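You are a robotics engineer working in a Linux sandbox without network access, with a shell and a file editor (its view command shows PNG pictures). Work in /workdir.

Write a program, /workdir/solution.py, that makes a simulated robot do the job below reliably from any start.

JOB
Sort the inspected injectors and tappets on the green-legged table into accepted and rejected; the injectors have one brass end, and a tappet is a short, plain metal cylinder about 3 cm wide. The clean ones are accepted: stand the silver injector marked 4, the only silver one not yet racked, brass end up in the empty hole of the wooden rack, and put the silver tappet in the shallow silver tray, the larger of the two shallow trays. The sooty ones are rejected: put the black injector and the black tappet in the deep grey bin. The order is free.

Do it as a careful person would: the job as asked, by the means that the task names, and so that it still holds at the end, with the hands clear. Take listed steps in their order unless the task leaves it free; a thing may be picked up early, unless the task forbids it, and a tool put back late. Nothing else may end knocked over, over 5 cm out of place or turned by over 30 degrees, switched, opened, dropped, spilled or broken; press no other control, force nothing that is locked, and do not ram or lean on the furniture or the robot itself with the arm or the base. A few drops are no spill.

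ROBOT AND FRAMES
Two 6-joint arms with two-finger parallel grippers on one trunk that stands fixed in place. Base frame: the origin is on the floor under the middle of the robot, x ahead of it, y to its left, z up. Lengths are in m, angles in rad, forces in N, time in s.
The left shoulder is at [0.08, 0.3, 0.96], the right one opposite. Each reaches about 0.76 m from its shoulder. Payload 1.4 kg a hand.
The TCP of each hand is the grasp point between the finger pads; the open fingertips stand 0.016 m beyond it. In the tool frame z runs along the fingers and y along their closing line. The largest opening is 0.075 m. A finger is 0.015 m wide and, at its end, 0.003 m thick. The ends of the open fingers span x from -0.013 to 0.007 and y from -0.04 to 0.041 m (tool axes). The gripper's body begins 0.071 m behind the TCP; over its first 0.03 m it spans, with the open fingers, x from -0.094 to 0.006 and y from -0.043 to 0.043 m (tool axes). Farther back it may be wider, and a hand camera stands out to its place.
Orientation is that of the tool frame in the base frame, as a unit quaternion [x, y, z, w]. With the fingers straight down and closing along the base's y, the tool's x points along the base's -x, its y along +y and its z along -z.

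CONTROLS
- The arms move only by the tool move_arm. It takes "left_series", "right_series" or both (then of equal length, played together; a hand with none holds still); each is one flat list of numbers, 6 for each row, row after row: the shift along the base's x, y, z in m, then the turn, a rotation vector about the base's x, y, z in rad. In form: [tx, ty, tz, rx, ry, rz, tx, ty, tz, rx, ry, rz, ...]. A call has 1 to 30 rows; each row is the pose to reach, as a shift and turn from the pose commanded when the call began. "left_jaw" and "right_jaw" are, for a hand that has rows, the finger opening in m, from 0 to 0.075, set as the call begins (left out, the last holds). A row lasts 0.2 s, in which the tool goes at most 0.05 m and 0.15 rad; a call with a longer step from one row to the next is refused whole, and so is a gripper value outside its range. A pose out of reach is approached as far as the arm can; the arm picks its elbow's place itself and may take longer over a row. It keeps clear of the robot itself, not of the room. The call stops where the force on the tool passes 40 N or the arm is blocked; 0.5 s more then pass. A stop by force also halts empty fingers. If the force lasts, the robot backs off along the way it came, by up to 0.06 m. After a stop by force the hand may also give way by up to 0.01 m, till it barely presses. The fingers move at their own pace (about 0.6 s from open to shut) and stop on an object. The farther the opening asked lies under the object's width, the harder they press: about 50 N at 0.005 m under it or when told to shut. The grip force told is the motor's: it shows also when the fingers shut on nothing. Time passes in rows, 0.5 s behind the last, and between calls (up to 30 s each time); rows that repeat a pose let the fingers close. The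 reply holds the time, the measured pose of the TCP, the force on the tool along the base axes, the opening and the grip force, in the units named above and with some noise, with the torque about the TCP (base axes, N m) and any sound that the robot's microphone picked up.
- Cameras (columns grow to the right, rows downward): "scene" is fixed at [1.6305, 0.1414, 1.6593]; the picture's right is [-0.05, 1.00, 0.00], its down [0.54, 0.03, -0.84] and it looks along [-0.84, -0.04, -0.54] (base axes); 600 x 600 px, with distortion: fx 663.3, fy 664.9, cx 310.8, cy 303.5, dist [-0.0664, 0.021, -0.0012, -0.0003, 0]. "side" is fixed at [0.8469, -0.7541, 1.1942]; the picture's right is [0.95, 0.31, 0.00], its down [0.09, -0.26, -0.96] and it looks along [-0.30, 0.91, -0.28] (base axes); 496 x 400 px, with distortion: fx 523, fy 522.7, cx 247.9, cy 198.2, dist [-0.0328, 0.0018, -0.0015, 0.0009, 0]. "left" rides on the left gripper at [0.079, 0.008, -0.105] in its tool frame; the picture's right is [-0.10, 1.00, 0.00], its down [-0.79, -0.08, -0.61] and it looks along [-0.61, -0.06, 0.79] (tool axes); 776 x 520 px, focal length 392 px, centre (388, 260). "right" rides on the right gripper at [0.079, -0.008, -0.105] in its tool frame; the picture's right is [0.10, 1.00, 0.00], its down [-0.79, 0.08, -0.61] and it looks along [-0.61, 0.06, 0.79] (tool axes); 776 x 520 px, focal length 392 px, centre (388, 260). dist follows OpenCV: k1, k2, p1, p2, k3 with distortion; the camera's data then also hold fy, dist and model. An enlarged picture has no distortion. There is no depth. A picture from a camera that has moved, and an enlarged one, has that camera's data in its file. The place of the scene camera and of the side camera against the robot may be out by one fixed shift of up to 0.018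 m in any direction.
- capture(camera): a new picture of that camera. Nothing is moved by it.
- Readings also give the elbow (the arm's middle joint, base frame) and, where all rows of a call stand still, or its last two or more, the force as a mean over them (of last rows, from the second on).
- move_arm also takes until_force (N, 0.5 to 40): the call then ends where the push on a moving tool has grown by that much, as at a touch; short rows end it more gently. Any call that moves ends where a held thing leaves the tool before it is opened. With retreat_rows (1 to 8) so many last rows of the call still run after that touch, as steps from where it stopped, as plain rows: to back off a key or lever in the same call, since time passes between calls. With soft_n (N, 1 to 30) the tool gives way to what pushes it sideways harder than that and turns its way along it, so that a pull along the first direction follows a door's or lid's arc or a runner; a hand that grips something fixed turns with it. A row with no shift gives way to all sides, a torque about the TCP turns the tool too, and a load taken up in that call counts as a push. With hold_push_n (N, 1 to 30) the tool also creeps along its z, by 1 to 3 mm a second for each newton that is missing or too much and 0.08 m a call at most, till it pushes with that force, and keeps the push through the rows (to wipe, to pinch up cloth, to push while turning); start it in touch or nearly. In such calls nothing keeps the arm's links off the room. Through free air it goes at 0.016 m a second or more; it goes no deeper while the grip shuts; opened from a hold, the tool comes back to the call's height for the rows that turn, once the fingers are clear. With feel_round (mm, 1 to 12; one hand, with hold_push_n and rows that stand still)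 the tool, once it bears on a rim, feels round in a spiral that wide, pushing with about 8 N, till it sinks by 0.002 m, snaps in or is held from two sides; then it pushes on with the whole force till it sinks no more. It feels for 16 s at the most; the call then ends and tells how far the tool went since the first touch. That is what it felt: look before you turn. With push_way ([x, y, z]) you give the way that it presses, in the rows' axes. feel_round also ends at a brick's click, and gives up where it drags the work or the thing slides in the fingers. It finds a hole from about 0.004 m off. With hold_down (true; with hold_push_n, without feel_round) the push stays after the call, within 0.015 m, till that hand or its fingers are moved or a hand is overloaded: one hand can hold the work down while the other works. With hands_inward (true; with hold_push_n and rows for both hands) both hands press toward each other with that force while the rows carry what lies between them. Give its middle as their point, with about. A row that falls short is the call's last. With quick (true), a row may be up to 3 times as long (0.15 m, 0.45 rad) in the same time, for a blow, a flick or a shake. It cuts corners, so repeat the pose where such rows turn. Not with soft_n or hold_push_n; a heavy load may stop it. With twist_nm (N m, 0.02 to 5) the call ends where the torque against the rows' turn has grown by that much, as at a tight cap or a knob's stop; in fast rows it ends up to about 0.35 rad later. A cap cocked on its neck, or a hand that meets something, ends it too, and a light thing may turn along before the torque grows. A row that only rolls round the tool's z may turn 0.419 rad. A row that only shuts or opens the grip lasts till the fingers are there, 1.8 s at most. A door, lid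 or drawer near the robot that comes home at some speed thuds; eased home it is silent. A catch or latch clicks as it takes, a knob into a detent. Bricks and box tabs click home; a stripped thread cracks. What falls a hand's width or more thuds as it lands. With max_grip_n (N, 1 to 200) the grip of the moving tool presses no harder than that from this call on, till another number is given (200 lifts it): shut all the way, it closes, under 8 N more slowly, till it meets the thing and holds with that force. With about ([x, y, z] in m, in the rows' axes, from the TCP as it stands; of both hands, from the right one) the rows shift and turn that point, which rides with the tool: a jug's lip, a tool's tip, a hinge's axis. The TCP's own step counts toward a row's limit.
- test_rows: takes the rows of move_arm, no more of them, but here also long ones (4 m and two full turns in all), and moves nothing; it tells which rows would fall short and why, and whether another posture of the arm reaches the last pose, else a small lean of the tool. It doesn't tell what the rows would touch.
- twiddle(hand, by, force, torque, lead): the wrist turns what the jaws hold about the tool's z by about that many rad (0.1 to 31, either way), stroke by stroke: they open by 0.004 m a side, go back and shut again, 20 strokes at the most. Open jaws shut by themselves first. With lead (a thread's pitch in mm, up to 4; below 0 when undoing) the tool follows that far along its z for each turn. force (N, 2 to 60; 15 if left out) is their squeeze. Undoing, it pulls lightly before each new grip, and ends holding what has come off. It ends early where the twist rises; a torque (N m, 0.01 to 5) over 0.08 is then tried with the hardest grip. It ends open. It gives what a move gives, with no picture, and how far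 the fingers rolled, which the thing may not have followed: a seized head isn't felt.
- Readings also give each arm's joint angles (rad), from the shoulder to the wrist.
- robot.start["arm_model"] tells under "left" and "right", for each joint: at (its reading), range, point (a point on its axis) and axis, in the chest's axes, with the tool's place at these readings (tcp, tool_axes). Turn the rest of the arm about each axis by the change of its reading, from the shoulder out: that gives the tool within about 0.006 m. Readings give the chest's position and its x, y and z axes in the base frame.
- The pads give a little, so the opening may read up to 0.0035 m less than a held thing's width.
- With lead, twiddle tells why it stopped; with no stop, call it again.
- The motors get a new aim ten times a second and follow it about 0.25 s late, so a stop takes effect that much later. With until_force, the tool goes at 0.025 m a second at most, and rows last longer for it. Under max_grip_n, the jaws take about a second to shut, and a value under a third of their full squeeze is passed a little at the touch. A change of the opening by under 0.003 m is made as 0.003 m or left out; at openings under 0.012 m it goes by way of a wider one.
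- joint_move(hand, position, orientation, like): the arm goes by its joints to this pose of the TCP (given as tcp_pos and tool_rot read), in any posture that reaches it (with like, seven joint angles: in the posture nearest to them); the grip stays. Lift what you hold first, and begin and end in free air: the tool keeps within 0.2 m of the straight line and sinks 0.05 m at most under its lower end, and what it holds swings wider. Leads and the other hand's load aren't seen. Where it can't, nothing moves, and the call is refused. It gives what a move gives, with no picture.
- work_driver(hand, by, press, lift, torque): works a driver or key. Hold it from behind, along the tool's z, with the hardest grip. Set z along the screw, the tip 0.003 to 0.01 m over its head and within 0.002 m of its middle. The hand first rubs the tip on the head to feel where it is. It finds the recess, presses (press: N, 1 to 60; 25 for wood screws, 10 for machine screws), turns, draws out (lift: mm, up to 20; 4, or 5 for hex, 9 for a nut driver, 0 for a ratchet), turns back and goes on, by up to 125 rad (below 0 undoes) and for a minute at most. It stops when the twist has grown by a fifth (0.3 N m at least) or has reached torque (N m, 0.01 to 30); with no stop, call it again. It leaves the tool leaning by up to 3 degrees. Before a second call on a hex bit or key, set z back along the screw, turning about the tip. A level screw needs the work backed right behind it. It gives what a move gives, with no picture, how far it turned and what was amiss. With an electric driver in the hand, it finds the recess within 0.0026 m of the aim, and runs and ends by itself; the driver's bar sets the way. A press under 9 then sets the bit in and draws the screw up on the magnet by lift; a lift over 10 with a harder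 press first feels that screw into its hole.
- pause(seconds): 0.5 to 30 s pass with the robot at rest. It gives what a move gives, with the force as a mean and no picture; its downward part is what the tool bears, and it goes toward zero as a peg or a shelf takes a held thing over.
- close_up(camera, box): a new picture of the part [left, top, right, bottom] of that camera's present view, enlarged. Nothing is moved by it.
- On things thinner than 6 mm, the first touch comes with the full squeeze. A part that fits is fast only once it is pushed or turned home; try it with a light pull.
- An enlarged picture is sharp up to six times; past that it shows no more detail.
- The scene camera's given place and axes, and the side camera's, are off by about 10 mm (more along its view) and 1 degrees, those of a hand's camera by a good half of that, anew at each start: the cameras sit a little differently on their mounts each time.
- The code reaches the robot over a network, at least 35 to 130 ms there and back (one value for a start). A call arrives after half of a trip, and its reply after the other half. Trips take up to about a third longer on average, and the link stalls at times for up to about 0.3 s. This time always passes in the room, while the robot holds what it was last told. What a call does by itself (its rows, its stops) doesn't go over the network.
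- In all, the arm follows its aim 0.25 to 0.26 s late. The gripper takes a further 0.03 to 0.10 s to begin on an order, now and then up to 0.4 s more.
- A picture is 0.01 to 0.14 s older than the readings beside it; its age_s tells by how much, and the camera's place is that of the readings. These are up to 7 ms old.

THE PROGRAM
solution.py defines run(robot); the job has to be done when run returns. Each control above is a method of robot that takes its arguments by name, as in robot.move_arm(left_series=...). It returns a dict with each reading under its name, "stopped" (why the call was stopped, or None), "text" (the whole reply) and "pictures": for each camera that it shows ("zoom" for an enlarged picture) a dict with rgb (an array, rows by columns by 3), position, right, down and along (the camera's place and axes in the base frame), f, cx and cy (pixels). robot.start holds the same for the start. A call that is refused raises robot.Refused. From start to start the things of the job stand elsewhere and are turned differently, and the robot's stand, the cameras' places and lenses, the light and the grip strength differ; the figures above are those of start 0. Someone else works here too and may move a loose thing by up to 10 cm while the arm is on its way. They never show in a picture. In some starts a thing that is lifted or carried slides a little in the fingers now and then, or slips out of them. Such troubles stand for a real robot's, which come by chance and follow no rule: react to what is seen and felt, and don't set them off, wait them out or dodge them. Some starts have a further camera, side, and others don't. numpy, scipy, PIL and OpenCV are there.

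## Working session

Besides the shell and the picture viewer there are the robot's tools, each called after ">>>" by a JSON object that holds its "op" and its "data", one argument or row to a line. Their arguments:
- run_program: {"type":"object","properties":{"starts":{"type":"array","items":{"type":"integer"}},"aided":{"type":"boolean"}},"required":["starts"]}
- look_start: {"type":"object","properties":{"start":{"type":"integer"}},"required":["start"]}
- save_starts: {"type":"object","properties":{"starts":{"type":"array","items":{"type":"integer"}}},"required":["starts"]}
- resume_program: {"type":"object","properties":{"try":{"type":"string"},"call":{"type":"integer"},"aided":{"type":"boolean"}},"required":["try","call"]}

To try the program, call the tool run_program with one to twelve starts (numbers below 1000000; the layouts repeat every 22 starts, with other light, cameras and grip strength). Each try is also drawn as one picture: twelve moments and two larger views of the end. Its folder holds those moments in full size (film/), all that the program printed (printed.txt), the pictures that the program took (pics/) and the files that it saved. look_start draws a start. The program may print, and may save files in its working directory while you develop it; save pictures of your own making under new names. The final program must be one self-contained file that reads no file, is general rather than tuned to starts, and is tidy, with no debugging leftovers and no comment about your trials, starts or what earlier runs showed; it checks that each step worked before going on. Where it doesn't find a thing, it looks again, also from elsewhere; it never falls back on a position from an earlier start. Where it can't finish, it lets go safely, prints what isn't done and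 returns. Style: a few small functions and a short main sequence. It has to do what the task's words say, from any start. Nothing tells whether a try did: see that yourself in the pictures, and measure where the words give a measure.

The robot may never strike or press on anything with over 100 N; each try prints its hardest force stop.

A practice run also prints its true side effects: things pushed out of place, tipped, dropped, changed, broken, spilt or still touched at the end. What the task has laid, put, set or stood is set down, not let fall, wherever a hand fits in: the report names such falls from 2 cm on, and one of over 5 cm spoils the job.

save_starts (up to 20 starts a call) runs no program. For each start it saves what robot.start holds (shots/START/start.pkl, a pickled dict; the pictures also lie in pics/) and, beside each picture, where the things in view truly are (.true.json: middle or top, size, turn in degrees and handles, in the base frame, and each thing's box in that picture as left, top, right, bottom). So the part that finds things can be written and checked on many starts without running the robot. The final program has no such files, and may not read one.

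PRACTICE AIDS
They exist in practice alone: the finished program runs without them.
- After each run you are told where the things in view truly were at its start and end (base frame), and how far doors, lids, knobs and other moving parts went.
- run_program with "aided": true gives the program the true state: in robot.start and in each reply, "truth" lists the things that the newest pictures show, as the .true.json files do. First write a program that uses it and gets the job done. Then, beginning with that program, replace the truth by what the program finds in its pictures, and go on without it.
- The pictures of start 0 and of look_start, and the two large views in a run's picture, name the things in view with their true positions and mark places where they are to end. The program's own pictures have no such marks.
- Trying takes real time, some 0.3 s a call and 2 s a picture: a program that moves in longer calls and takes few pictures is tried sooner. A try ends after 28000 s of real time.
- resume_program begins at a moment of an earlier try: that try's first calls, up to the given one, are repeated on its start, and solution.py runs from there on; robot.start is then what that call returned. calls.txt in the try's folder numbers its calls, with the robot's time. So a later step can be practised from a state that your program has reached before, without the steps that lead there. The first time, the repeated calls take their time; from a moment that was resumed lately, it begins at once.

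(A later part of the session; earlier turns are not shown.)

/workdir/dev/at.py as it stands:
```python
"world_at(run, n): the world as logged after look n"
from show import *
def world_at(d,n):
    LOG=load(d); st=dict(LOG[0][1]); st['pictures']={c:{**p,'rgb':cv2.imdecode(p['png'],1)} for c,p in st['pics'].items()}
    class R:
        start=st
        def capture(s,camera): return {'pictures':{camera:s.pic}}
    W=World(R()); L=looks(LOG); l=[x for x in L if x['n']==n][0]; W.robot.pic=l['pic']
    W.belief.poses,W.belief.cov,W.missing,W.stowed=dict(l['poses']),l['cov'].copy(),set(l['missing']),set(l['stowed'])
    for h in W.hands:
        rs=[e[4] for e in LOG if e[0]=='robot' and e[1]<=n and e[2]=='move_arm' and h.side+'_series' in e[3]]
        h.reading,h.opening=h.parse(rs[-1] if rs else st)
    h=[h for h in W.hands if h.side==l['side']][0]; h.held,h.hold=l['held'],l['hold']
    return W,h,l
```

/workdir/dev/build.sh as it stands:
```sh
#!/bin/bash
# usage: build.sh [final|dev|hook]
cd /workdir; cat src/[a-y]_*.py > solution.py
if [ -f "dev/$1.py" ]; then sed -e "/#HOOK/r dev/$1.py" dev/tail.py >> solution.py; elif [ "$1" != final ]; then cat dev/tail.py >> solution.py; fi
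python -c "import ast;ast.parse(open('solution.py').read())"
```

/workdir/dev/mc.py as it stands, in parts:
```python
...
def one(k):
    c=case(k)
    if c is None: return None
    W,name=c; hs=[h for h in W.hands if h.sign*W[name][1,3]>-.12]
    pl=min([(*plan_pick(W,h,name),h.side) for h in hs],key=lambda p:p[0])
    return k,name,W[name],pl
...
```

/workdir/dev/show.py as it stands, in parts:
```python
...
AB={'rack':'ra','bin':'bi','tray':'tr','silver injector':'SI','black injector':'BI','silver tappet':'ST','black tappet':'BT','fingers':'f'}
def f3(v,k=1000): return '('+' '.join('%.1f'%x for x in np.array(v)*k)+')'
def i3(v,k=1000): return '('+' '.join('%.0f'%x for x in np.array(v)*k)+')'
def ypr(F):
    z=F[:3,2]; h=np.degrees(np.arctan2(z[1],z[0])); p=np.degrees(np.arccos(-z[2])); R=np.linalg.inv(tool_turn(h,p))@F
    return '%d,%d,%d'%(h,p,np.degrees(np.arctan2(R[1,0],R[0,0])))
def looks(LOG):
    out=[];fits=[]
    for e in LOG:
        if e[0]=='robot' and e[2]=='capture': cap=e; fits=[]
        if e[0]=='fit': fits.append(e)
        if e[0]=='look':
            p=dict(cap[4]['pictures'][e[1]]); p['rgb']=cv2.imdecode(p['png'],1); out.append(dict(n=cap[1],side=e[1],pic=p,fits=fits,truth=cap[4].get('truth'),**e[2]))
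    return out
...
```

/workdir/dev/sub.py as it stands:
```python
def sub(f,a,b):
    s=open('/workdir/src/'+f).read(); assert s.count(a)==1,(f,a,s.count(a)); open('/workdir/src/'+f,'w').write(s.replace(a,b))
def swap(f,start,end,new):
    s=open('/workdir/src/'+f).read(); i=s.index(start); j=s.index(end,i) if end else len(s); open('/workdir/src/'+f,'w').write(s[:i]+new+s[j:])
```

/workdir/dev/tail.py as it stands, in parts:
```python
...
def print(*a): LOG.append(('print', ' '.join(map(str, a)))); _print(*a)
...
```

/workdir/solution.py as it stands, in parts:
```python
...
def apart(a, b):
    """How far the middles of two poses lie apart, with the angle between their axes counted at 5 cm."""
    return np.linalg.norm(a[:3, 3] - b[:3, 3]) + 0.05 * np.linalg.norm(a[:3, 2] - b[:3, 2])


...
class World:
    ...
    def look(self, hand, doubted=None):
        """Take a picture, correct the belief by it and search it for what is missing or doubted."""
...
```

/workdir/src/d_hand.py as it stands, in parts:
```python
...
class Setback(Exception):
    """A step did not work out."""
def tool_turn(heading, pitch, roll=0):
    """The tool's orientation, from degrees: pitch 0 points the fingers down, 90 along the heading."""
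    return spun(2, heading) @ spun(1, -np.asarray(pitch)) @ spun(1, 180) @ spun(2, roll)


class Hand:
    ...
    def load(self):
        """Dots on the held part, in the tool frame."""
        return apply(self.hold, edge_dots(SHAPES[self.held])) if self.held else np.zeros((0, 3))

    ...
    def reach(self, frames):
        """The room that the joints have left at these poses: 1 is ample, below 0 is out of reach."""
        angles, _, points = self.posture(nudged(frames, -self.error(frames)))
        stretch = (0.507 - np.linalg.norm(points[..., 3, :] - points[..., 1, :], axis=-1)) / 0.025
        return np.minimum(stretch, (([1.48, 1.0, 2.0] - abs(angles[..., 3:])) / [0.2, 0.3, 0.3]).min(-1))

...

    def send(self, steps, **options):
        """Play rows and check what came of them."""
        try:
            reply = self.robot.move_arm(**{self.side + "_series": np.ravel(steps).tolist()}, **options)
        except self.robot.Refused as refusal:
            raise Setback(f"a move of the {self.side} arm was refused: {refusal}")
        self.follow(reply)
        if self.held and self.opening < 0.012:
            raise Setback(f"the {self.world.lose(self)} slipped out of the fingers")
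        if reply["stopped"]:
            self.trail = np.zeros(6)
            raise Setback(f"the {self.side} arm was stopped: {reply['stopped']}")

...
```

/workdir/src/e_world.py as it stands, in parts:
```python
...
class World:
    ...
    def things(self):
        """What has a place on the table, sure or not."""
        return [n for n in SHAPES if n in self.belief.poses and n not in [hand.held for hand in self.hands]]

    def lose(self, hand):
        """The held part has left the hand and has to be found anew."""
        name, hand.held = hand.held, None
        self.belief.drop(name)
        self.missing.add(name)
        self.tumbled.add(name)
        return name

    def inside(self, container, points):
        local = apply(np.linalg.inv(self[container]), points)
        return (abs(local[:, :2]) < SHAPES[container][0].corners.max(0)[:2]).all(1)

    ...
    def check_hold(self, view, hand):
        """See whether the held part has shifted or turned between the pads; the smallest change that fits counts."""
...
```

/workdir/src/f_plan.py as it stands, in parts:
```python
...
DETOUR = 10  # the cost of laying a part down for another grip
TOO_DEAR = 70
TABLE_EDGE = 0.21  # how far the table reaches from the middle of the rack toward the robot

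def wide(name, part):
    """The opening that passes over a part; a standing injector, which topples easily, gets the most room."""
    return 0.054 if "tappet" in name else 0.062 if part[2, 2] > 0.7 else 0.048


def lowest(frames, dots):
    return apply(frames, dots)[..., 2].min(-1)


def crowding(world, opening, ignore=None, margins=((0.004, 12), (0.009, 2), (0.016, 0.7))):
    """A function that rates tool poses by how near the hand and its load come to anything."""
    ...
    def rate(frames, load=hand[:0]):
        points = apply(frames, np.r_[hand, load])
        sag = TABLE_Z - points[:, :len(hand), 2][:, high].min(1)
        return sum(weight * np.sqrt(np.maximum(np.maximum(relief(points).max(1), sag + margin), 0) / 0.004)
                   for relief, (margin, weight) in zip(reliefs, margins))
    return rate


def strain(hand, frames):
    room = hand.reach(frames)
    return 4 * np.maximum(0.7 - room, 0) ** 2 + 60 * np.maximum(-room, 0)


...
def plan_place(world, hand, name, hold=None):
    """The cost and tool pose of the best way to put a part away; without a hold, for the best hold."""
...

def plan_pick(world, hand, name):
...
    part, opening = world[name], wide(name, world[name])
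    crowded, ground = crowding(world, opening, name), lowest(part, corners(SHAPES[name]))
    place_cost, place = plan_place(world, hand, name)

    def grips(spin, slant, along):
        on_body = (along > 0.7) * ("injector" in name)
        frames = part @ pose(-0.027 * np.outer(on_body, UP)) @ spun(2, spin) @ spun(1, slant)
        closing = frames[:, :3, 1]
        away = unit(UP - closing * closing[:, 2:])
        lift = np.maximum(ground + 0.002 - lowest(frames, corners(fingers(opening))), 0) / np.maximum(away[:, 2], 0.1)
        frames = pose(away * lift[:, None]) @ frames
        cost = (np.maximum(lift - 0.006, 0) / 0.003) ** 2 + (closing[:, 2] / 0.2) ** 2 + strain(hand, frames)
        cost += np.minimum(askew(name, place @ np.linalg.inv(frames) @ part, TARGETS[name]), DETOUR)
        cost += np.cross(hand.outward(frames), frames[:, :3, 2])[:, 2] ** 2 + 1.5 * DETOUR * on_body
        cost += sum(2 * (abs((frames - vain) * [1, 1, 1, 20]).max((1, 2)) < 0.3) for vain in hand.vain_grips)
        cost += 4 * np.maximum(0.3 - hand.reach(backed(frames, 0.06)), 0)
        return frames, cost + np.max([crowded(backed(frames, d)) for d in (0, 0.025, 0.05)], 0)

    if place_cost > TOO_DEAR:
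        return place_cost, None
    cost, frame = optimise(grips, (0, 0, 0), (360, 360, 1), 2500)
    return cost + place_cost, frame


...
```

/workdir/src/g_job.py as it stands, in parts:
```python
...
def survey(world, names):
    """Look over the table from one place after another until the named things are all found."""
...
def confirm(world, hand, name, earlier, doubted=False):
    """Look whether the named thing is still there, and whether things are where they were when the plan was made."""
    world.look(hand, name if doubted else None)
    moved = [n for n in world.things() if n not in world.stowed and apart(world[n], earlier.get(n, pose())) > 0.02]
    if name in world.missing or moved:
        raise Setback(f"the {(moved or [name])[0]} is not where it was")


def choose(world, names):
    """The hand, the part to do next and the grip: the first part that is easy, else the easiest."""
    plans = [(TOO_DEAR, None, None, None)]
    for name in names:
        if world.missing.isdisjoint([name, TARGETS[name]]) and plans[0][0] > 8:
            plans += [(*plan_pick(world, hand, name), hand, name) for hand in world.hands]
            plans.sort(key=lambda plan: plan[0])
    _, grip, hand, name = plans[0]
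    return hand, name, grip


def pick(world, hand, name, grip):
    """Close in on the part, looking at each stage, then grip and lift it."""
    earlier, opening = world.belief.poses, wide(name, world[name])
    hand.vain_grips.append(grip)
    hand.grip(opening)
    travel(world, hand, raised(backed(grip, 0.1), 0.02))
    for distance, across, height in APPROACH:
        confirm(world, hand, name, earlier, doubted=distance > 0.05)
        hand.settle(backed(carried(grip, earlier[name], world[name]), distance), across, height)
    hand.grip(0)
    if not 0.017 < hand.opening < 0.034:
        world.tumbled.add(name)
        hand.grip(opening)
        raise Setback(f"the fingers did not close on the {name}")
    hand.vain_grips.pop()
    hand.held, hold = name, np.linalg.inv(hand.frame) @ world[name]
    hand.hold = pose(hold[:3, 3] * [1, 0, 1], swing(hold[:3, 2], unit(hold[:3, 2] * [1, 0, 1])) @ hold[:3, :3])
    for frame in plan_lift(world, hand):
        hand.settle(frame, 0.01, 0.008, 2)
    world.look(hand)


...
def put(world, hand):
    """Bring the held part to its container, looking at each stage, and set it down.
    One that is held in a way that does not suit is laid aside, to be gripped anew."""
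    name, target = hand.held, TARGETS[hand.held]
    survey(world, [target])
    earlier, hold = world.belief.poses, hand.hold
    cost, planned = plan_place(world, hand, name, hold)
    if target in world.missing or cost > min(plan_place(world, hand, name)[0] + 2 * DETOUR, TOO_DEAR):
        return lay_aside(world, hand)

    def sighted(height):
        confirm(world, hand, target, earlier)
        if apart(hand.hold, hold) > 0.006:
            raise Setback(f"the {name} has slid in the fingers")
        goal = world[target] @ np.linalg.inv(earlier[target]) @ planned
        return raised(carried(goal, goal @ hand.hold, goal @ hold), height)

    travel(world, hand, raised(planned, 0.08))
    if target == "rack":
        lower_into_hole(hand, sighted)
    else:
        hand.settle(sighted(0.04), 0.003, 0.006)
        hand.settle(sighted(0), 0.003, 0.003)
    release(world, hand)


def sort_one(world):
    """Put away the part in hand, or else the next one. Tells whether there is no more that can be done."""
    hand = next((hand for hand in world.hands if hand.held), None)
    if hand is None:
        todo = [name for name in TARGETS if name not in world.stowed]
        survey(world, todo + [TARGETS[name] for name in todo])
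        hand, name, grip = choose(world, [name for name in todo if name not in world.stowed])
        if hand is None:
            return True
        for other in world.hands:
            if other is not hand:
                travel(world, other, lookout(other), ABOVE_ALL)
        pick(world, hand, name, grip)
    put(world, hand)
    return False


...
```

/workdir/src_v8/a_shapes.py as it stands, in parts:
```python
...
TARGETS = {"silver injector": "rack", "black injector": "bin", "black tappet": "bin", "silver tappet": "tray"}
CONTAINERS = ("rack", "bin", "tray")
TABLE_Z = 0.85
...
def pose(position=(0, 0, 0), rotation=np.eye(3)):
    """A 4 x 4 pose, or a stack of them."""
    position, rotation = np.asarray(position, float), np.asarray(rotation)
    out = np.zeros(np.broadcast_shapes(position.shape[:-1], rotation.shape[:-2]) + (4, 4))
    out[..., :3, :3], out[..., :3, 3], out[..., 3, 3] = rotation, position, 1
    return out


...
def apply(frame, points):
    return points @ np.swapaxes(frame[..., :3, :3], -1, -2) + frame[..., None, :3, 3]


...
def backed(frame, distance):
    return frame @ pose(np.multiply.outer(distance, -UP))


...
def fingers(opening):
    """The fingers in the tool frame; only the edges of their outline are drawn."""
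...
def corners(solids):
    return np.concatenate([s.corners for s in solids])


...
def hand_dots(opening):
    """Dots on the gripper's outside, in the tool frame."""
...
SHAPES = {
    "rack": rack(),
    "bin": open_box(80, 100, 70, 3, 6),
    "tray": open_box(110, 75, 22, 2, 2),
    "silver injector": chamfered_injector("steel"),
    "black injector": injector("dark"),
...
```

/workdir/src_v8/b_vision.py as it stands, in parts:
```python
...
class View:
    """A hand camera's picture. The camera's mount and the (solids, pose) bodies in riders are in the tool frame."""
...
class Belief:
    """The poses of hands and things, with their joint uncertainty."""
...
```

```bash
cd /workdir/dev; cat > e11.py <<'E'
from mc import *
W,h,l=world_at('026_start307',112); h=W.hands[0]; name='black tappet'; part=W[name]; print(i3(part[:3,3]),i3(W['bin'][:3,3]),np.degrees(np.arctan2(W['bin'][1,0],W['bin'][0,0])))
for opening in (.054,.041):
  D=hand_dots(opening); high=D[:,2]<-.025
  for short in (0,.008):
    o=[]
    for hd in (0,10,20,30,40):
        best=None
        for p in range(40,70):
            F=backed(pose(part[:3,3]+[0,0,.005])@tool_turn(hd,p),short)
            if h.reach(F)>0.2: break
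        P=apply(F,D); Q=apply(np.linalg.inv(W['bin']),P); pen=np.minimum(np.minimum(.08-abs(Q[:,0]),.1-abs(Q[:,1])),.07-Q[:,2]); k=pen.argmax()
        o.append('h%d p%d pen%.0f%s tbl%.0f'%(hd,p,pen[k]*1000,i3(D[k]),(P[high,2].min()-.85)*1000))
    print(opening,short,' | '.join(o))
E
python e11.py
```

```text
(716 -331 862) (718 -204 850) -0.14151539753368794
0.054 0 h0 p48 pen22(10 49 -52) tbl14 | h10 p49 pen15(-9 47 -45) tbl11 | h20 p51 pen11(-33 39 -25) tbl7 | h30 p55 pen7(-11 31 9) tbl-3 | h40 p62 pen5(-11 31 9) tbl-19
0.054 0.008 h0 p47 pen20(8 47 -45) tbl22 | h10 p48 pen13(-1 47 -45) tbl19 | h20 p50 pen7(-30 37 -18) tbl14 | h30 p54 pen4(-33 39 -25) tbl4 | h40 p61 pen1(-11 31 9) tbl-13
0.041 0 h0 p48 pen16(-9 42 -45) tbl14 | h10 p49 pen10(-17 42 -45) tbl11 | h20 p51 pen5(-36 35 -32) tbl7 | h30 p55 pen1(-6 23 16) tbl-3 | h40 p62 pen2(-6 23 16) tbl-19
0.041 0.008 h0 p47 pen16(-0 42 -45) tbl22 | h10 p48 pen9(-9 42 -45) tbl19 | h20 p50 pen3(-17 42 -45) tbl14 | h30 p54 pen-2(-36 35 -32) tbl4 | h40 p61 pen-3(-6 23 16) tbl-13
```

```bash
cd /workdir && cp -r src src_v9 && cd dev && python - <<'E'
from sub import *
sub('f_plan.py','''def wide(name, part):
    """The opening that passes over a part; a standing injector, which topples easily, gets the most room."""
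    return 0.054 if "tappet" in name else 0.062 if part[2, 2] > 0.7 else 0.048
''','''def wide(name, part, cramped):
    """The opening that passes over a part; a standing injector, which topples easily, gets the most room."""
    if "injector" in name and part[2, 2] > 0.7:
        return 0.05 if cramped else 0.062
    return 0.041 if cramped else 0.054 if "tappet" in name else 0.048
''')
sub('f_plan.py','''        return sum(weight * np.sqrt(np.maximum(np.maximum(relief(points).max(1), sag + margin), 0) / 0.004)
                   for relief, (margin, weight) in zip(reliefs, margins))
''','''        depths = [relief(points) for relief in reliefs]
        nearness = sum(weight * np.sqrt(np.maximum(np.maximum(depth.max(1), sag + margin), 0) / 0.004)
                       for depth, (margin, weight) in zip(depths, margins))
        return nearness + 0.5 * (depths[0] > 0).sum(1)
''')
sub('f_plan.py','''def plan_pick(world, hand, name):
    """The cost and tool pose of the best grip across the part's axis, counting the way there, how the part can then
    be put away, and whether the like has failed. An injector is taken by its hexagon or, for want of room, its body."""
    part, opening = world[name], wide(name, world[name])
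''','''def plan_pick(world, hand, name, cramped):
    """The cost, tool pose and opening of the best grip across the part's axis, counting the way there, how the part
    can then be put away, and whether the like has failed. An injector is taken by its hexagon or else by its body.
    In a cramped place the fingers open less and grip with their tips."""
    part, opening = world[name], wide(name, world[name], cramped)
''')
sub('f_plan.py','''        closing = frames[:, :3, 1]
''','''        frames, closing = backed(frames, 0.007 * cramped), frames[:, :3, 1]
''')
sub('f_plan.py','''        return place_cost, None
''','''        return place_cost, None, None
''')
sub('f_plan.py','''    return cost + place_cost, frame
''','''    return cost + place_cost + 5 * cramped, frame, opening
''')
swap('g_job.py','def choose(','def pick(','''def choose(world, names):
    """The grip, opening and hand for the part to do next, and its name: the first that is easy, else the easiest."""
    plans = [(TOO_DEAR, None, None, None, None)]
    for cramped, name in itertools.product((False, True), names):
        if world.missing.isdisjoint([name, TARGETS[name]]) and plans[0][0] > 8:
            plans += [(*plan_pick(world, hand, name, cramped), hand, name) for hand in world.hands]
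            plans.sort(key=lambda plan: plan[0])
    return plans[0][1:]


''')
sub('g_job.py','def pick(world, hand, name, grip):','def pick(world, hand, name, grip, opening):')
sub('g_job.py','''    earlier, opening = world.belief.poses, wide(name, world[name])
''','''    earlier = world.belief.poses
''')
sub('g_job.py','hand, name, grip = choose(','grip, opening, hand, name = choose(')
sub('g_job.py','        pick(world, hand, name, grip)','        pick(world, hand, name, grip, opening)')
sub('d_hand.py','''        if self.held and self.opening < 0.012:
            raise Setback(f"the {self.world.lose(self)} slipped out of the fingers")
''','''        if self.held:
            self.check_grip()
''')
sub('d_hand.py','''    def send(self''','''    def check_grip(self):
        """The opening tells when the part has gone, or when an upright injector has slid down to its brass end."""
        upright, along = (self.frame @ self.hold)[2, 2] > 0.7, np.linalg.inv(self.hold)[2, 3]
        if self.opening < (0.009 if upright or along > 0.012 else 0.015):
            raise Setback(f"the {self.world.lose(self)} slipped out of the fingers")
        if "injector" in self.held and upright and self.opening < 0.023 and abs(along) < 0.012:
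            self.hold = backed(self.hold, 0.028 - along)
            raise Setback(f"the {self.held} has slid down in the fingers")

    def send(self''')
E
sed -i 's/pl=min(\[(\*plan_pick(W,h,name),h.side) for h in hs\]/pl=min([(*plan_pick(W,h,name,c),h.side) for h in hs for c in (False,True)]/' mc.py
python mc.py 12 19 63 85 87 107 127 193 195 0 1 2 3
cat > e12.py <<'E'
from at import *
W,h,l=world_at('026_start307',112)
for c in (False,True):
    p=plan_pick(W,W.hands[0],'black tappet',c); print(p[0],ypr(p[1]),p[2])
for n in (29,33,37,44,47):
    W,h,l=world_at('026_start298',n)
    try: h.check_grip()
    except Setback as s: print(s,end=' ')
    for k in range(2):
        v=View(h.side,l['pic'],h.mount,[(fingers(h.opening),pose())]); sc=[]
        f=Belief.fit
        def g(*a,**k): r=f(*a,**k); sc.append(int(100*r[1][h.held][0])); return r
        Belief.fit=g; W.check_hold(v,h); Belief.fit=f
        print(n,sc,f3(np.linalg.inv(h.hold)[:3,3]),'a%.1f'%np.degrees(np.arctan2(h.hold[0,2],h.hold[2,2])),end=' | ')
    print('%.1f'%plan_place(W,h,h.held,h.hold)[0])
E
python e12.py
```

```text
12 12 BI (607 -196) r 20 -38,45,44 (0.041,)
19 19 BI (603 -299) r 13 9,49,-2 (0.048,)
63 19 BT (687 -351) r 13 24,49,0 (0.054,)
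85 19 BI (592 -307) r 15 0,49,-17 (0.048,)
87 21 BI (605 -279) r 14 -43,53,27 (0.041,)
107 19 BT (620 -422) r 13 -8,47,0 (0.054,)
127 17 BI (603 -87) r 12 64,52,-26 (0.048,)
193 17 BI (546 34) r 11 67,52,-22 (0.041,)
195 19 BT (602 -272) r 13 2,47,0 (0.054,)
0 0 ST (706 198) l 2 -10,49,0 (0.054,)
1 1 BT (598 -358) r 2 -6,47,0 (0.054,)
2 2 ST (556 215) l 0 -8,38,0 (0.054,)
3 3 ST (580 360) l 0 7,46,0 (0.054,)
13 [ 2.4 12.6 13.4 14.1 15.1 17.2]
75.65783822831447 44,67,0 0.054
70.26212128810164 43,65,0 0.041
the silver injector has slid down in the fingers 29 [12, 40, 38, 59] (4.4 0.2 33.0) a-112.2 | 29 [60, 60, 50, 58] (4.4 0.2 33.0) a-112.2 | 0.9
the silver injector has slid down in the fingers 33 [14, 42, 44, 52] (-0.5 0.7 33.6) a-109.3 | 33 [43, 44, 53, 51] (1.6 -2.8 33.0) a-111.8 | 1.1
the silver injector has slid down in the fingers 37 [17, 42, 44, 58] (2.8 -1.8 32.4) a-114.0 | 37 [44, 47, 60, 60] (1.8 -3.6 32.8) a-112.3 | 1.3
the silver injector has slid down in the fingers 44 [12, 40, 44, 59] (-1.2 0.8 33.2) a-109.0 | 44 [45, 47, 46, 56] (-1.2 0.8 33.2) a-109.0 | 0.7
the silver injector has slid down in the fingers 47 [11, 40, 46, 59] (-0.8 0.7 33.4) a-109.0 | 47 [49, 51, 54, 58] (0.2 0.1 33.4) a-108.6 | 0.6
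```

```bash
cd /workdir/dev && python - <<'E'
from sub import *
sub('d_hand.py','0.028 - along','0.031 - along')
sub('f_plan.py','''        depths = [relief(points) for relief in reliefs]
''','''        depths = [np.minimum(relief(points), 2 * margin + (margin > 0.005)) for relief, (margin, _) in zip(reliefs, margins)]
''')
sub('f_plan.py','return nearness + 0.5 * (depths[0] > 0).sum(1)','return nearness + (depths[0] > 0).sum(1) + 3000 * np.maximum(sag, 0)')
sub('f_plan.py','60 * np.maximum(-room, 0)','200 * np.maximum(-room, 0)')
E
cat > e13.py <<'E'
from at import *
from multiprocessing import Pool
def one(d):
    L=load(d); plans={}; out=[]; n=None
    for e in L:
        if e[0]=='robot' and e[2]=='capture': n=e[1]
        if e[0]=='plan' and e[1]=='plan_pick': plans[e[2],e[3]]=e[4]
        if e[0]=='call' and e[1]=='pick':
            s,nm=[x for x in e[2] if x]; c,g=plans[s,nm][:2]
            if c<14: continue
            W,h,l=world_at(d,n); h={x.side:x for x in W.hands}[s]
            for x in W.hands: x.held=None
            o='%s %d %s%s %s c%.0f %s'%(d.split('/')[-2][-3:],n,s[0],AB[nm],i3(g[:2,3]),c,ypr(g))
            for cr in (False,True):
                c2,g2,_=plan_pick(W,h,nm,cr); o+=' -> c%.0f %s'%(c2,ypr(g2))
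            out.append(o)
    return out
if __name__=='__main__':
    for o in Pool(2).map(one,[d for d in sorted(glob.glob('/workdir/runs/0[12]*_start*/log.pkl')) if int(d.split('/')[-2][:3])>=13],1):
        for x in o: print(x)
E
time python e13.py
```

```text
107 81 rBT (620 -348) c25 -1,47,0 -> c36 -3,47,0 -> c41 0,47,0
107 111 rBI (569 -246) c26 9,47,-1 -> c14 10,47,0 -> c19 10,47,0
132 123 rSI (563 -154) c14 57,18,163 -> c16 69,23,-3 -> c17 24,26,126
133 88 rBI (524 -184) c22 5,57,34 -> c22 5,57,34 -> c18 8,51,33
133 117 rSI (511 -139) c15 0,8,0 -> c15 -1,9,-1 -> c20 -2,9,-1
133 171 rSI (690 -385) c16 22,47,-10 -> c16 21,47,-11 -> c21 22,47,-10
135 114 rSI (641 5) c19 53,52,-15 -> c19 54,52,-14 -> c22 48,52,-22
136 121 lSI (632 -7) c62 -10,38,-66 -> c63 -11,38,-67 -> c47 -9,39,-66
307 112 rBT (716 -331) c65 -36,57,0 -> c62 -25,49,0 -> c54 31,52,0
307 119 rBT (716 -331) c66 -2,56,0 -> c63 -25,50,0 -> c54 31,53,0
307 130 rBT (704 -327) c65 14,52,0 -> c53 -8,52,0 -> c65 -38,50,0
307 142 rBT (700 -327) c68 -31,56,0 -> c59 -16,50,0 -> c70 -35,53,0
307 150 rBT (689 -346) c23 31,51,0 -> c22 30,51,0 -> c19 23,50,0
real	0m52.894s
user	1m8.098s
sys	0m4.549s
```

```bash
cd /workdir/dev && python - <<'E'
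from sub import *
swap('f_plan.py','        depths = [np.minimum','def strain(','''        return sum(weight * np.sqrt(np.maximum(np.maximum(relief(points).max(1), sag + margin), 0) / 0.004)
                   for relief, (margin, weight) in zip(reliefs, margins))
    return rate


def intrusion(world, part, points):
    """How deep a hand's points would be in the table or the bin when it reaches for a part outside the bin."""
    if "bin" not in world.things() or world.inside("bin", part[None, :3, 3])[0]:
        return 0
    depth = (corners(SHAPES["bin"]).max(0) - abs(apply(np.linalg.inv(world["bin"]), points))).min(-1)
    return np.maximum(depth, TABLE_Z - points[..., 2]).max(-1, initial=0)


''')
sub('f_plan.py','''        cost += 4 * np.maximum(0.3 - hand.reach(backed(frames, 0.06)), 0)
''','''        cost += 4 * np.maximum(0.3 - hand.reach(backed(frames, 0.06)), 0)
        cost += 3000 * intrusion(world, part, apply(frames, dots))
''')
sub('f_plan.py','''    crowded, ground = crowding(world, opening, name), lowest(part, corners(SHAPES[name]))
''','''    crowded, dots, ground = crowding(world, opening, name), hand_dots(opening), lowest(part, corners(SHAPES[name]))
''')
E
time python e13.py
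```

```text
107 81 rBT (620 -348) c25 -1,47,0 -> c23 -1,47,0 -> c28 -1,47,0
107 111 rBI (569 -246) c26 9,47,-1 -> c27 10,47,0 -> c32 10,47,0
132 123 rSI (563 -154) c14 57,18,163 -> c16 69,23,-3 -> c17 24,26,126
133 88 rBI (524 -184) c22 5,57,34 -> c22 5,57,34 -> c18 9,49,33
133 117 rSI (511 -139) c15 0,8,0 -> c15 -1,9,-1 -> c20 -2,9,-1
133 171 rSI (690 -385) c16 22,47,-10 -> c16 21,47,-11 -> c21 22,47,-10
135 114 rSI (641 5) c19 53,52,-15 -> c19 54,52,-14 -> c22 48,52,-22
136 121 lSI (632 -7) c62 -10,38,-66 -> c63 -11,38,-67 -> c47 -9,39,-66
307 112 rBT (716 -331) c65 -36,57,0 -> c88 29,55,0 -> c71 28,53,0
307 119 rBT (716 -331) c66 -2,56,0 -> c87 31,55,0 -> c70 28,53,0
307 130 rBT (704 -327) c65 14,52,0 -> c104 37,58,0 -> c87 35,55,0
307 142 rBT (700 -327) c68 -31,56,0 -> c105 32,58,0 -> c88 31,54,0
307 150 rBT (689 -346) c23 31,51,0 -> c22 30,51,0 -> c19 23,50,0
real	0m52.294s
user	1m10.356s
sys	0m2.635s
```

```bash
cd /workdir/dev && python - <<'E'
from sub import *
sub('f_plan.py','TOO_DEAR = 70','TOO_DEAR = 75  # the cost from which a plan is not carried out')
sub('f_plan.py','200 * np.maximum(-room, 0)','300 * np.maximum(-room, 0)')
E
cd .. && dev/build.sh dev && awk 'length>120{print FILENAME": "FNR}' src/*.py
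```

```text
(no output)
```

>>> {"op": "run_program", "data": {
  "starts": [298,307,310,311,312,313]
}}

```text
start 298: the program ran to its end; ended at 470 s after 160 calls; force stops 0; side effects: none; picture: runs/027_start298/film.png
truly, at the start (base frame, m): diesel injector middle [0.595, -0.051, 0.902], turned 40.0 degrees; injector rack fourth hole top [0.69, -0.017, 0.855], turned -90.0 degrees; bucket tappet middle [0.542, 0.24, 0.862], turned 92.0 degrees; tappet tray middle [0.72, 0.28, 0.861], turned -90.0 degrees; sooty injector middle [0.547, -0.161, 0.864], turned -75.0 degrees; parts bin middle [0.715, -0.15, 0.885], turned -180.0 degrees; sooty tappet middle [0.563, -0.38, 0.862], turned 122.0 degrees; diesel injector middle [0.69, 0.127, 0.908], turned 180.0 degrees; diesel injector middle [0.69, 0.079, 0.908], turned -180.0 degrees; injector rack middle [0.69, 0.055, 0.875], turned -90.0 degrees; diesel injector middle [0.69, 0.031, 0.908], turned -180.0 degrees; m-ten bolt middle [0.83, 0.17, 0.868], turned -90.0 degrees
truly, at the end (base frame, m): diesel injector middle [0.688, -0.018, 0.908], turned 10.0 degrees; injector rack fourth hole top [0.69, -0.017, 0.855], turned -90.0 degrees; bucket tappet middle [0.714, 0.295, 0.865], turned 104.0 degrees; tappet tray middle [0.72, 0.28, 0.861], turned -90.0 degrees; sooty injector middle [0.705, -0.235, 0.866], turned -1.0 degrees; parts bin middle [0.714, -0.22, 0.885], turned 179.0 degrees; sooty tappet middle [0.714, -0.18, 0.865], turned 133.0 degrees; diesel injector middle [0.69, 0.127, 0.908], turned 180.0 degrees; diesel injector middle [0.69, 0.079, 0.908], turned 180.0 degrees; diesel injector middle [0.69, 0.031, 0.908], turned 180.0 degrees; injector rack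 middle [0.69, 0.055, 0.875], turned -90.0 degrees; m-ten bolt middle [0.83, 0.17, 0.868], turned -90.0 degrees; m-ten bolt middle [0.83, 0.125, 0.868], turned -90.0 degrees; spanner middle [0.84, -0.082, 0.853], turned -78.0 degrees
the silver injector has slid down in the fingers
the silver injector slipped out of the fingers
the silver injector is in the rack
the black injector is in the bin
the black tappet is in the bin
the silver tappet is in the tray

start 307: the program ran to its end; ended at 346 s after 136 calls; force stops 0; side effects: none; picture: runs/027_start307/film.png
truly, at the start (base frame, m): diesel injector middle [0.546, -0.073, 0.902], turned 5.0 degrees; injector rack fourth hole top [0.69, -0.067, 0.855], turned -90.0 degrees; bucket tappet middle [0.564, 0.243, 0.862], turned -121.0 degrees; tappet tray middle [0.72, 0.23, 0.861], turned -90.0 degrees; sooty injector middle [0.585, -0.207, 0.864], turned -63.0 degrees; parts bin middle [0.715, -0.2, 0.885], turned -180.0 degrees; sooty tappet middle [0.659, -0.401, 0.862], turned -16.0 degrees; diesel injector middle [0.69, 0.077, 0.908], turned 180.0 degrees; diesel injector middle [0.69, 0.029, 0.908], turned -180.0 degrees; diesel injector middle [0.69, -0.019, 0.908], turned -180.0 degrees; injector rack middle [0.69, 0.005, 0.875], turned -90.0 degrees
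truly, at the end (base frame, m): diesel injector middle [0.689, -0.069, 0.908], turned -16.0 degrees; injector rack fourth hole top [0.69, -0.067, 0.855], turned -90.0 degrees; bucket tappet middle [0.695, 0.231, 0.865], turned -119.0 degrees; tappet tray middle [0.72, 0.23, 0.861], turned -90.0 degrees; sooty injector middle [0.708, -0.215, 0.866], turned 8.0 degrees; parts bin middle [0.715, -0.2, 0.885], turned 180.0 degrees; sooty tappet middle [0.71, -0.153, 0.865], turned 9.0 degrees; diesel injector middle [0.69, 0.077, 0.908], turned 180.0 degrees; diesel injector middle [0.69, -0.019, 0.908], turned 180.0 degrees; diesel injector middle [0.69, 0.029, 0.908], turned 180.0 degrees; injector rack middle [0.69, 0.005, 0.875], turned -90.0 degrees
the silver injector is in the rack
the black injector is in the bin
the black tappet is in the bin
the silver tappet is in the tray

start 310: the program ran to its end; ended at 486 s after 181 calls; force stops 0; side effects: none; picture: runs/027_start310/film.png
truly, at the start (base frame, m): diesel injector middle [0.59, -0.035, 0.902], turned -163.0 degrees; injector rack fourth hole top [0.69, -0.017, 0.855], turned -90.0 degrees; bucket tappet middle [0.583, 0.128, 0.862], turned -11.0 degrees; tappet tray middle [0.66, 0.367, 0.861], turned -151.0 degrees; sooty injector middle [0.544, -0.268, 0.864], turned 8.0 degrees; parts bin middle [0.715, -0.15, 0.885], turned -180.0 degrees; sooty tappet middle [0.597, -0.339, 0.862], turned 86.0 degrees; diesel injector middle [0.69, 0.127, 0.908], turned 180.0 degrees; diesel injector middle [0.69, 0.079, 0.908], turned -180.0 degrees; injector rack middle [0.69, 0.055, 0.875], turned -90.0 degrees; diesel injector middle [0.69, 0.031, 0.908], turned -180.0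 degrees
truly, at the end (base frame, m): diesel injector middle [0.689, -0.018, 0.908], turned -175.0 degrees; injector rack fourth hole top [0.69, -0.017, 0.855], turned -90.0 degrees; bucket tappet middle [0.647, 0.358, 0.865], turned 58.0 degrees; tappet tray middle [0.66, 0.367, 0.861], turned -151.0 degrees; sooty injector middle [0.703, -0.178, 0.866], turned -1.0 degrees; parts bin middle [0.715, -0.15, 0.885], turned -180.0 degrees; sooty tappet middle [0.722, -0.118, 0.865], turned -114.0 degrees; diesel injector middle [0.69, 0.127, 0.908], turned 180.0 degrees; diesel injector middle [0.69, 0.079, 0.908], turned 180.0 degrees; diesel injector middle [0.69, 0.031, 0.908], turned 180.0 degrees; injector rack middle [0.69, 0.055, 0.875], turned -90.0 degrees; m-ten bolt middle [0.83, 0.17, 0.868], turned -90.0 degrees; m-ten bolt middle [0.83, 0.125, 0.868], turned -90.0 degrees; spanner middle [0.84, -0.082, 0.853], turned -78.0 degrees
the silver injector has slid in the fingers
the black tappet slipped out of the fingers
the black tappet slipped out of the fingers
the silver injector is in the rack
the black injector is in the bin
the black tappet is in the bin
the silver tappet is in the tray

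start 311: the program ran to its end; ended at 368 s after 132 calls; force stops 0; side effects: none; picture: runs/027_start311/film.png
truly, at the start (base frame, m): diesel injector middle [0.529, -0.038, 0.902], turned -41.0 degrees; injector rack fourth hole top [0.69, -0.017, 0.855], turned -90.0 degrees; bucket tappet middle [0.573, 0.27, 0.862], turned -140.0 degrees; tappet tray middle [0.72, 0.28, 0.861], turned -90.0 degrees; sooty injector middle [0.531, -0.142, 0.864], turned -126.0 degrees; parts bin middle [0.689, -0.19, 0.885], turned 172.0 degrees; sooty tappet middle [0.522, -0.342, 0.862], turned -114.0 degrees; diesel injector middle [0.69, 0.127, 0.908], turned 180.0 degrees; diesel injector middle [0.69, 0.079, 0.908], turned -180.0 degrees; injector rack middle [0.69, 0.055, 0.875], turned -90.0 degrees; diesel injector middle [0.69, 0.031, 0.908], turned -180.0 degrees
truly, at the end (base frame, m): diesel injector middle [0.691, -0.018, 0.908], turned -55.0 degrees; injector rack fourth hole top [0.69, -0.017, 0.855], turned -90.0 degrees; bucket tappet middle [0.695, 0.289, 0.865], turned -134.0 degrees; tappet tray middle [0.72, 0.28, 0.861], turned -90.0 degrees; sooty injector middle [0.695, -0.181, 0.867], turned -168.0 degrees; parts bin middle [0.689, -0.19, 0.885], turned 172.0 degrees; sooty tappet middle [0.703, -0.23, 0.865], turned -120.0 degrees; diesel injector middle [0.69, 0.127, 0.908], turned -180.0 degrees; diesel injector middle [0.69, 0.079, 0.908], turned -180.0 degrees; diesel injector middle [0.69, 0.031, 0.908], turned -180.0 degrees; injector rack middle [0.69, 0.055, 0.875], turned -90.0 degrees; m-ten bolt middle [0.83, 0.17, 0.868], turned -90.0 degrees
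the silver injector is in the rack
the black injector is in the bin
the black tappet is in the bin
the silver tappet is in the tray

start 312: the program ran to its end; ended at 352 s after 130 calls; force stops 0; side effects: none; picture: runs/027_start312/film.png
truly, at the start (base frame, m): diesel injector middle [0.594, -0.093, 0.902], turned -2.0 degrees; injector rack fourth hole top [0.69, -0.017, 0.855], turned -90.0 degrees; bucket tappet middle [0.647, 0.204, 0.862], turned -99.0 degrees; tappet tray middle [0.672, 0.324, 0.861], turned 8.0 degrees; sooty injector middle [0.521, -0.113, 0.864], turned 78.0 degrees; parts bin middle [0.715, -0.15, 0.885], turned -180.0 degrees; sooty tappet middle [0.596, -0.337, 0.862], turned -5.0 degrees; diesel injector middle [0.69, 0.127, 0.908], turned 180.0 degrees; diesel injector middle [0.69, 0.079, 0.908], turned -180.0 degrees; injector rack middle [0.69, 0.055, 0.875], turned -90.0 degrees; diesel injector middle [0.69, 0.031, 0.908], turned -180.0 degrees
truly, at the end (base frame, m): diesel injector middle [0.69, -0.018, 0.908], turned 8.0 degrees; injector rack fourth hole top [0.69, -0.017, 0.855], turned -90.0 degrees; bucket tappet middle [0.668, 0.323, 0.865], turned -48.0 degrees; tappet tray middle [0.672, 0.324, 0.861], turned 8.0 degrees; sooty injector middle [0.702, -0.177, 0.867], turned -13.0 degrees; parts bin middle [0.715, -0.15, 0.885], turned 180.0 degrees; sooty tappet middle [0.732, -0.124, 0.865], turned 2.0 degrees; diesel injector middle [0.69, 0.127, 0.908], turned 180.0 degrees; diesel injector middle [0.69, 0.079, 0.908], turned 180.0 degrees; diesel injector middle [0.69, 0.031, 0.908], turned 180.0 degrees; injector rack middle [0.69, 0.055, 0.875], turned -90.0 degrees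; m-ten bolt middle [0.83, 0.17, 0.868], turned -90.0 degrees; m-ten bolt middle [0.83, 0.125, 0.868], turned -90.0 degrees
the silver injector is in the rack
the black injector is in the bin
the black tappet is in the bin
the silver tappet is in the tray

start 313: the program ran to its end; ended at 407 s after 148 calls; force stops 0; side effects: none; picture: runs/027_start313/film.png
truly, at the start (base frame, m): diesel injector middle [0.562, -0.137, 0.902], turned 62.0 degrees; injector rack fourth hole top [0.69, -0.067, 0.855], turned -90.0 degrees; bucket tappet middle [0.58, 0.115, 0.862], turned 15.0 degrees; tappet tray middle [0.681, 0.332, 0.861], turned -65.0 degrees; sooty injector middle [0.524, -0.211, 0.864], turned 174.0 degrees; parts bin middle [0.715, -0.2, 0.885], turned -180.0 degrees; sooty tappet middle [0.627, -0.394, 0.862], turned -108.0 degrees; diesel injector middle [0.69, 0.077, 0.908], turned 180.0 degrees; diesel injector middle [0.69, 0.029, 0.908], turned -180.0 degrees; diesel injector middle [0.69, -0.019, 0.908], turned -180.0 degrees; injector rack middle [0.69, 0.005, 0.875], turned -90.0 degrees
truly, at the end (base frame, m): diesel injector middle [0.689, -0.068, 0.909], turned 66.0 degrees; injector rack fourth hole top [0.69, -0.067, 0.855], turned -90.0 degrees; bucket tappet middle [0.669, 0.333, 0.865], turned 36.0 degrees; tappet tray middle [0.681, 0.332, 0.861], turned -65.0 degrees; sooty injector middle [0.712, -0.217, 0.867], turned 179.0 degrees; parts bin middle [0.715, -0.2, 0.885], turned 180.0 degrees; sooty tappet middle [0.733, -0.17, 0.865], turned -110.0 degrees; diesel injector middle [0.69, 0.077, 0.908], turned 180.0 degrees; diesel injector middle [0.69, -0.019, 0.908], turned 180.0 degrees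; diesel injector middle [0.69, 0.029, 0.908], turned 180.0 degrees; injector rack middle [0.69, 0.005, 0.875], turned -90.0 degrees
the black injector slipped out of the fingers
the silver injector is in the rack
the black injector is in the bin
the black tappet is in the bin
the silver tappet is in the tray
```

```bash
cd /workdir; cd dev; python show.py 027_start298 v 25 62 | cut -c1-150; python - <<'E'
from show import *
L=load('027_start298'); last=None
for l in looks(L):
    if 'bin' in l['poses']:
        p=l['poses']['bin'][:3,3]
        if last is None or np.linalg.norm(p-last)>.01: print(l['n'],l['side'],i3(l['poses'][l['side']][:3,3]),i3(p))
        last=p
E
```

```text
25   jaw 0.0 -> 0.0296 49.9 
26    go (581 -57 939) 11,66,0 err (-5.3 -4.0 -17.1) F (1 0 -5) w29.6
27    go (581 -57 939) 11,66,0 err (-1.2 0.6 -2.2) F (-1 -0 -5) w29.6
28   jaw None -> 0.0124 50.5 stopped in row 2 (right hand): the held thing left the tool; the commanded pose is now the measured one
28 PRINT the silver injector has slid down in the fingers
28 == put ['right']
28    plan_place r SI 1.2 (677 -23 956) 7,67,0
28    plan_place r SI 5.9 (676 -22 925) 7,65,0
29   jaw None -> 0.0 35.6 stopped in row 7 (right hand): the held thing left the tool; the commanded pose is now the measured one
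29 PRINT the silver injector slipped out of the fingers
30   jaw 0.04 -> 0.04 0.2 
31    go (579 -58 1030) 11,65,0 err (-1.5 -0.7 -7.1) F (-2 -2 -3) w40.0
32    go (460 -160 1110) 8,35,0 err (1.5 -0.7 -5.4) F (-5 -1 -5) w40.0
33 r (461 -159 1108) d(-1 1 3) 0.5 ra53/472 bi29/567 tr71/329 
33    plan_place r SI 5.2 (676 -22 925) 4,66,0
33    plan_pick r SI 5.2 (568 -62 919) 25,66,0
33    plan_place l SI 7.5 (676 -23 925) -5,73,0
33    plan_pick l SI 8.8 (568 -62 919) -28,72,0
33 == pick ['right', 'silver injector']
34   jaw 0.062 -> 0.062 0.0 
35    go (486 -101 979) 25,66,0 err (-0.6 -0.6 -1.7) F (-0 -1 2) w62.0
36 r (486 -106 975) d(1 -4 -2) 0.6 ra44/439 bi39/525 tr68/332 SI58/262 ST56/93 
37    go (524 -83 941) 25,66,0 err (-0.6 -1.2 -1.5) F (-4 -2 0) w62.0
38 r (523 -85 939) d(0 -0 -0) 0.1 ra54/472 bi17/457 tr57/345 SI67/364 ST63/8 MISS bi
39    go (550 -71 928) 25,66,0 err (1.2 1.6 2.0) F (-5 -4 1) w62.0
40 r (552 -69 930) d(0 0 -0) 0.0 ra54/479 bi12/510 tr56/363 SI70/408 MISS bi
41    go (568 -62 919) 25,66,0 err (0.4 0.1 -0.3) F (-7 -4 0) w62.0
42 r (568 -62 919) d(-0 0 0) 0.0 ra57/485 bi18/566 tr53/375 SI63/453 MISS bi
43   jaw 0.0 -> 0.0264 49.7 
44    go (569 -62 939) 25,66,0 err (-6.3 -3.1 -17.3) F (-0 1 -5) w26.4
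45    go (569 -62 939) 25,66,0 err (-0.9 -1.1 -1.9) F (2 1 -2) w26.4
46    go (569 -62 949) 25,66,0 err (0.2 1.6 0.3) F (0 -0 -5) w26.4
47 r (568 -62 948) d(-1 -1 -2) 0.3 ra53/577 bi22/252 tr66/362 hold(1.1 0.1 -2.2) a-113.6 m38,50,57/425 MISS bi
47 == put ['right']
47    plan_place r SI 5.1 (678 -22 925) 10,66,0
47    plan_place r SI 4.8 (675 -23 925) 4,65,0
48    go (568 -62 1015) 25,66,0 err (1.6 0.6 -0.1) F (-1 0 -6) w26.4
49    go (678 -22 1015) 11,68,0 err (0.8 0.3 -1.9) F (-10 -6 -4) w26.4
50 r (672 -16 1010) d(-7 6 -3) 0.4 ra46/465 bi18/108 tr7/9 hold(1.1 0.1 -2.2) a-113.6 m54,56,49/434 MISS bi
51    go (678 -22 983) 9,66,0 err (-2.0 0.3 0.8) F (-13 -6 -4) w26.4
52 r (675 -18 981) d(-1 4 -3) 0.9 ra34/752 bi23/306 hold(1.0 0.1 -2.2) a-113.6 m58,59,51/431 MISS bi
53    go (678 -22 958) 9,66,0 err (0.7 -0.5 -0.9) F (8 4 1) w26.4
54 r (680 -23 958) d(1 -0 1) 0.2 ra49/905 bi12/509 hold(1.0 0.1 -2.2) a-113.6 m59,61,53/404 MISS bi
55    go (678 -22 953) 9,66,0 err (-0.1 -0.4 -3.0) F (14 8 0) w26.4
56 r (679 -25 950) d(1 -3 -1) 0.9 ra43/947 bi16/417 hold(1.0 0.1 -2.2) a-113.7 m58,60,52/392 MISS bi
57    go (678 -22 950) 9,66,0 err (-0.0 1.0 0.9) F (-11 -7 -5) w26.4
58    go (678 -22 933) 9,66,0 err (-0.4 -0.8 -0.1) F (3 2 1) w26.4
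59    go (678 -23 925) 9,66,0 err (-0.1 0.0 1.5) F (-4 -2 0) w26.4
60   jaw 0.04 -> 0.0404 0.2 
61    go (680 -21 981) 10,67,0 err (4.0 0.5 16.4) F (5 3 -0) w40.4
62    go (680 -21 981) 10,67,0 err (0.3 0.8 4.9) F (9 4 1) w40.4
3 right (452 -169 1100) (707 -157 850)
69 right (461 -157 1117) (697 -229 850)
```

```bash
cd /workdir/dev; cat > e14.py <<'E'
from show import *
N=0
for d in sorted(glob.glob('/workdir/runs/0[012]*_start*/log.pkl')):
    if int(d.split('/')[-2][:3])<13: continue
    L=load(d); miss=set(); seen=set(); out=[]; N+=1
    for e in L:
        if e[0]=='robot': n=e[1]
        if e[0]=='look':
            l=e[2]; m=set(l['missing'])&set(l['poses'])
            for k in (m-miss)&seen:
                if k in CONTAINERS: out.append('%d-%s'%(n,AB[k]))
            for k in (miss-m)&seen:
                if k in CONTAINERS: out.append('%d+%s(%.0f)'%(n,AB[k],1000*np.linalg.norm((l['poses'][k]-old[k])[:3,3])))
            miss=m; seen|=set(l['poses'])-m; old=l['poses']
        if e[0]=='call' and e[1] in('put','pick') and miss&set(CONTAINERS): out.append(e[1].upper())
    if out: print(d.split('/')[-2],' '.join(out))
print(N)
E
python e14.py
```

```text
013_start107 17-bi 21+bi(0) 36-bi 51+bi(56)
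014_start114 157-ra PUT 161+ra(16)
026_start307 155-ra PUT
027_start298 38-bi PUT 69+bi(70)
52
```

```bash
cd /workdir/dev && python - <<'E'
from sub import *
sub('g_job.py','''    world.look(hand, name if doubted else None)
    moved = [n for n in world.things() if n not in world.stowed and apart(world[n], earlier.get(n, pose())) > 0.02]
    if name in world.missing or moved:
        raise Setback(f"the {(moved or [name])[0]} is not where it was")
''','''    expected = {name} | (set(CONTAINERS) - world.missing)
    world.look(hand, name if doubted else None)
    moved = {n for n in world.things() if n not in world.stowed and apart(world[n], earlier.get(n, pose())) > 0.02}
    moved |= expected & world.missing
    if moved:
        raise Setback(f"the {min(moved)} is not where it was")
''')
sub('g_job.py','    survey(world, [target])\n','    survey(world, CONTAINERS)\n')
sub('g_job.py','survey(world, todo + [TARGETS[name] for name in todo])','survey(world, [*todo, *CONTAINERS])')
E
cd .. && dev/build.sh final && cp solution.py dev/final_028.py && cp -r src src_v10 && md5sum solution.py && awk 'length>120{print FILENAME": "FNR}' solution.py; python -m pyflakes solution.py 2>&1 | head -3; rm -f runs/025_start2{17,33,35}/log.pkl
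```

```text
9b414b6948d545278d90fb746490f21f  solution.py
python3.13: No module named pyflakes
```

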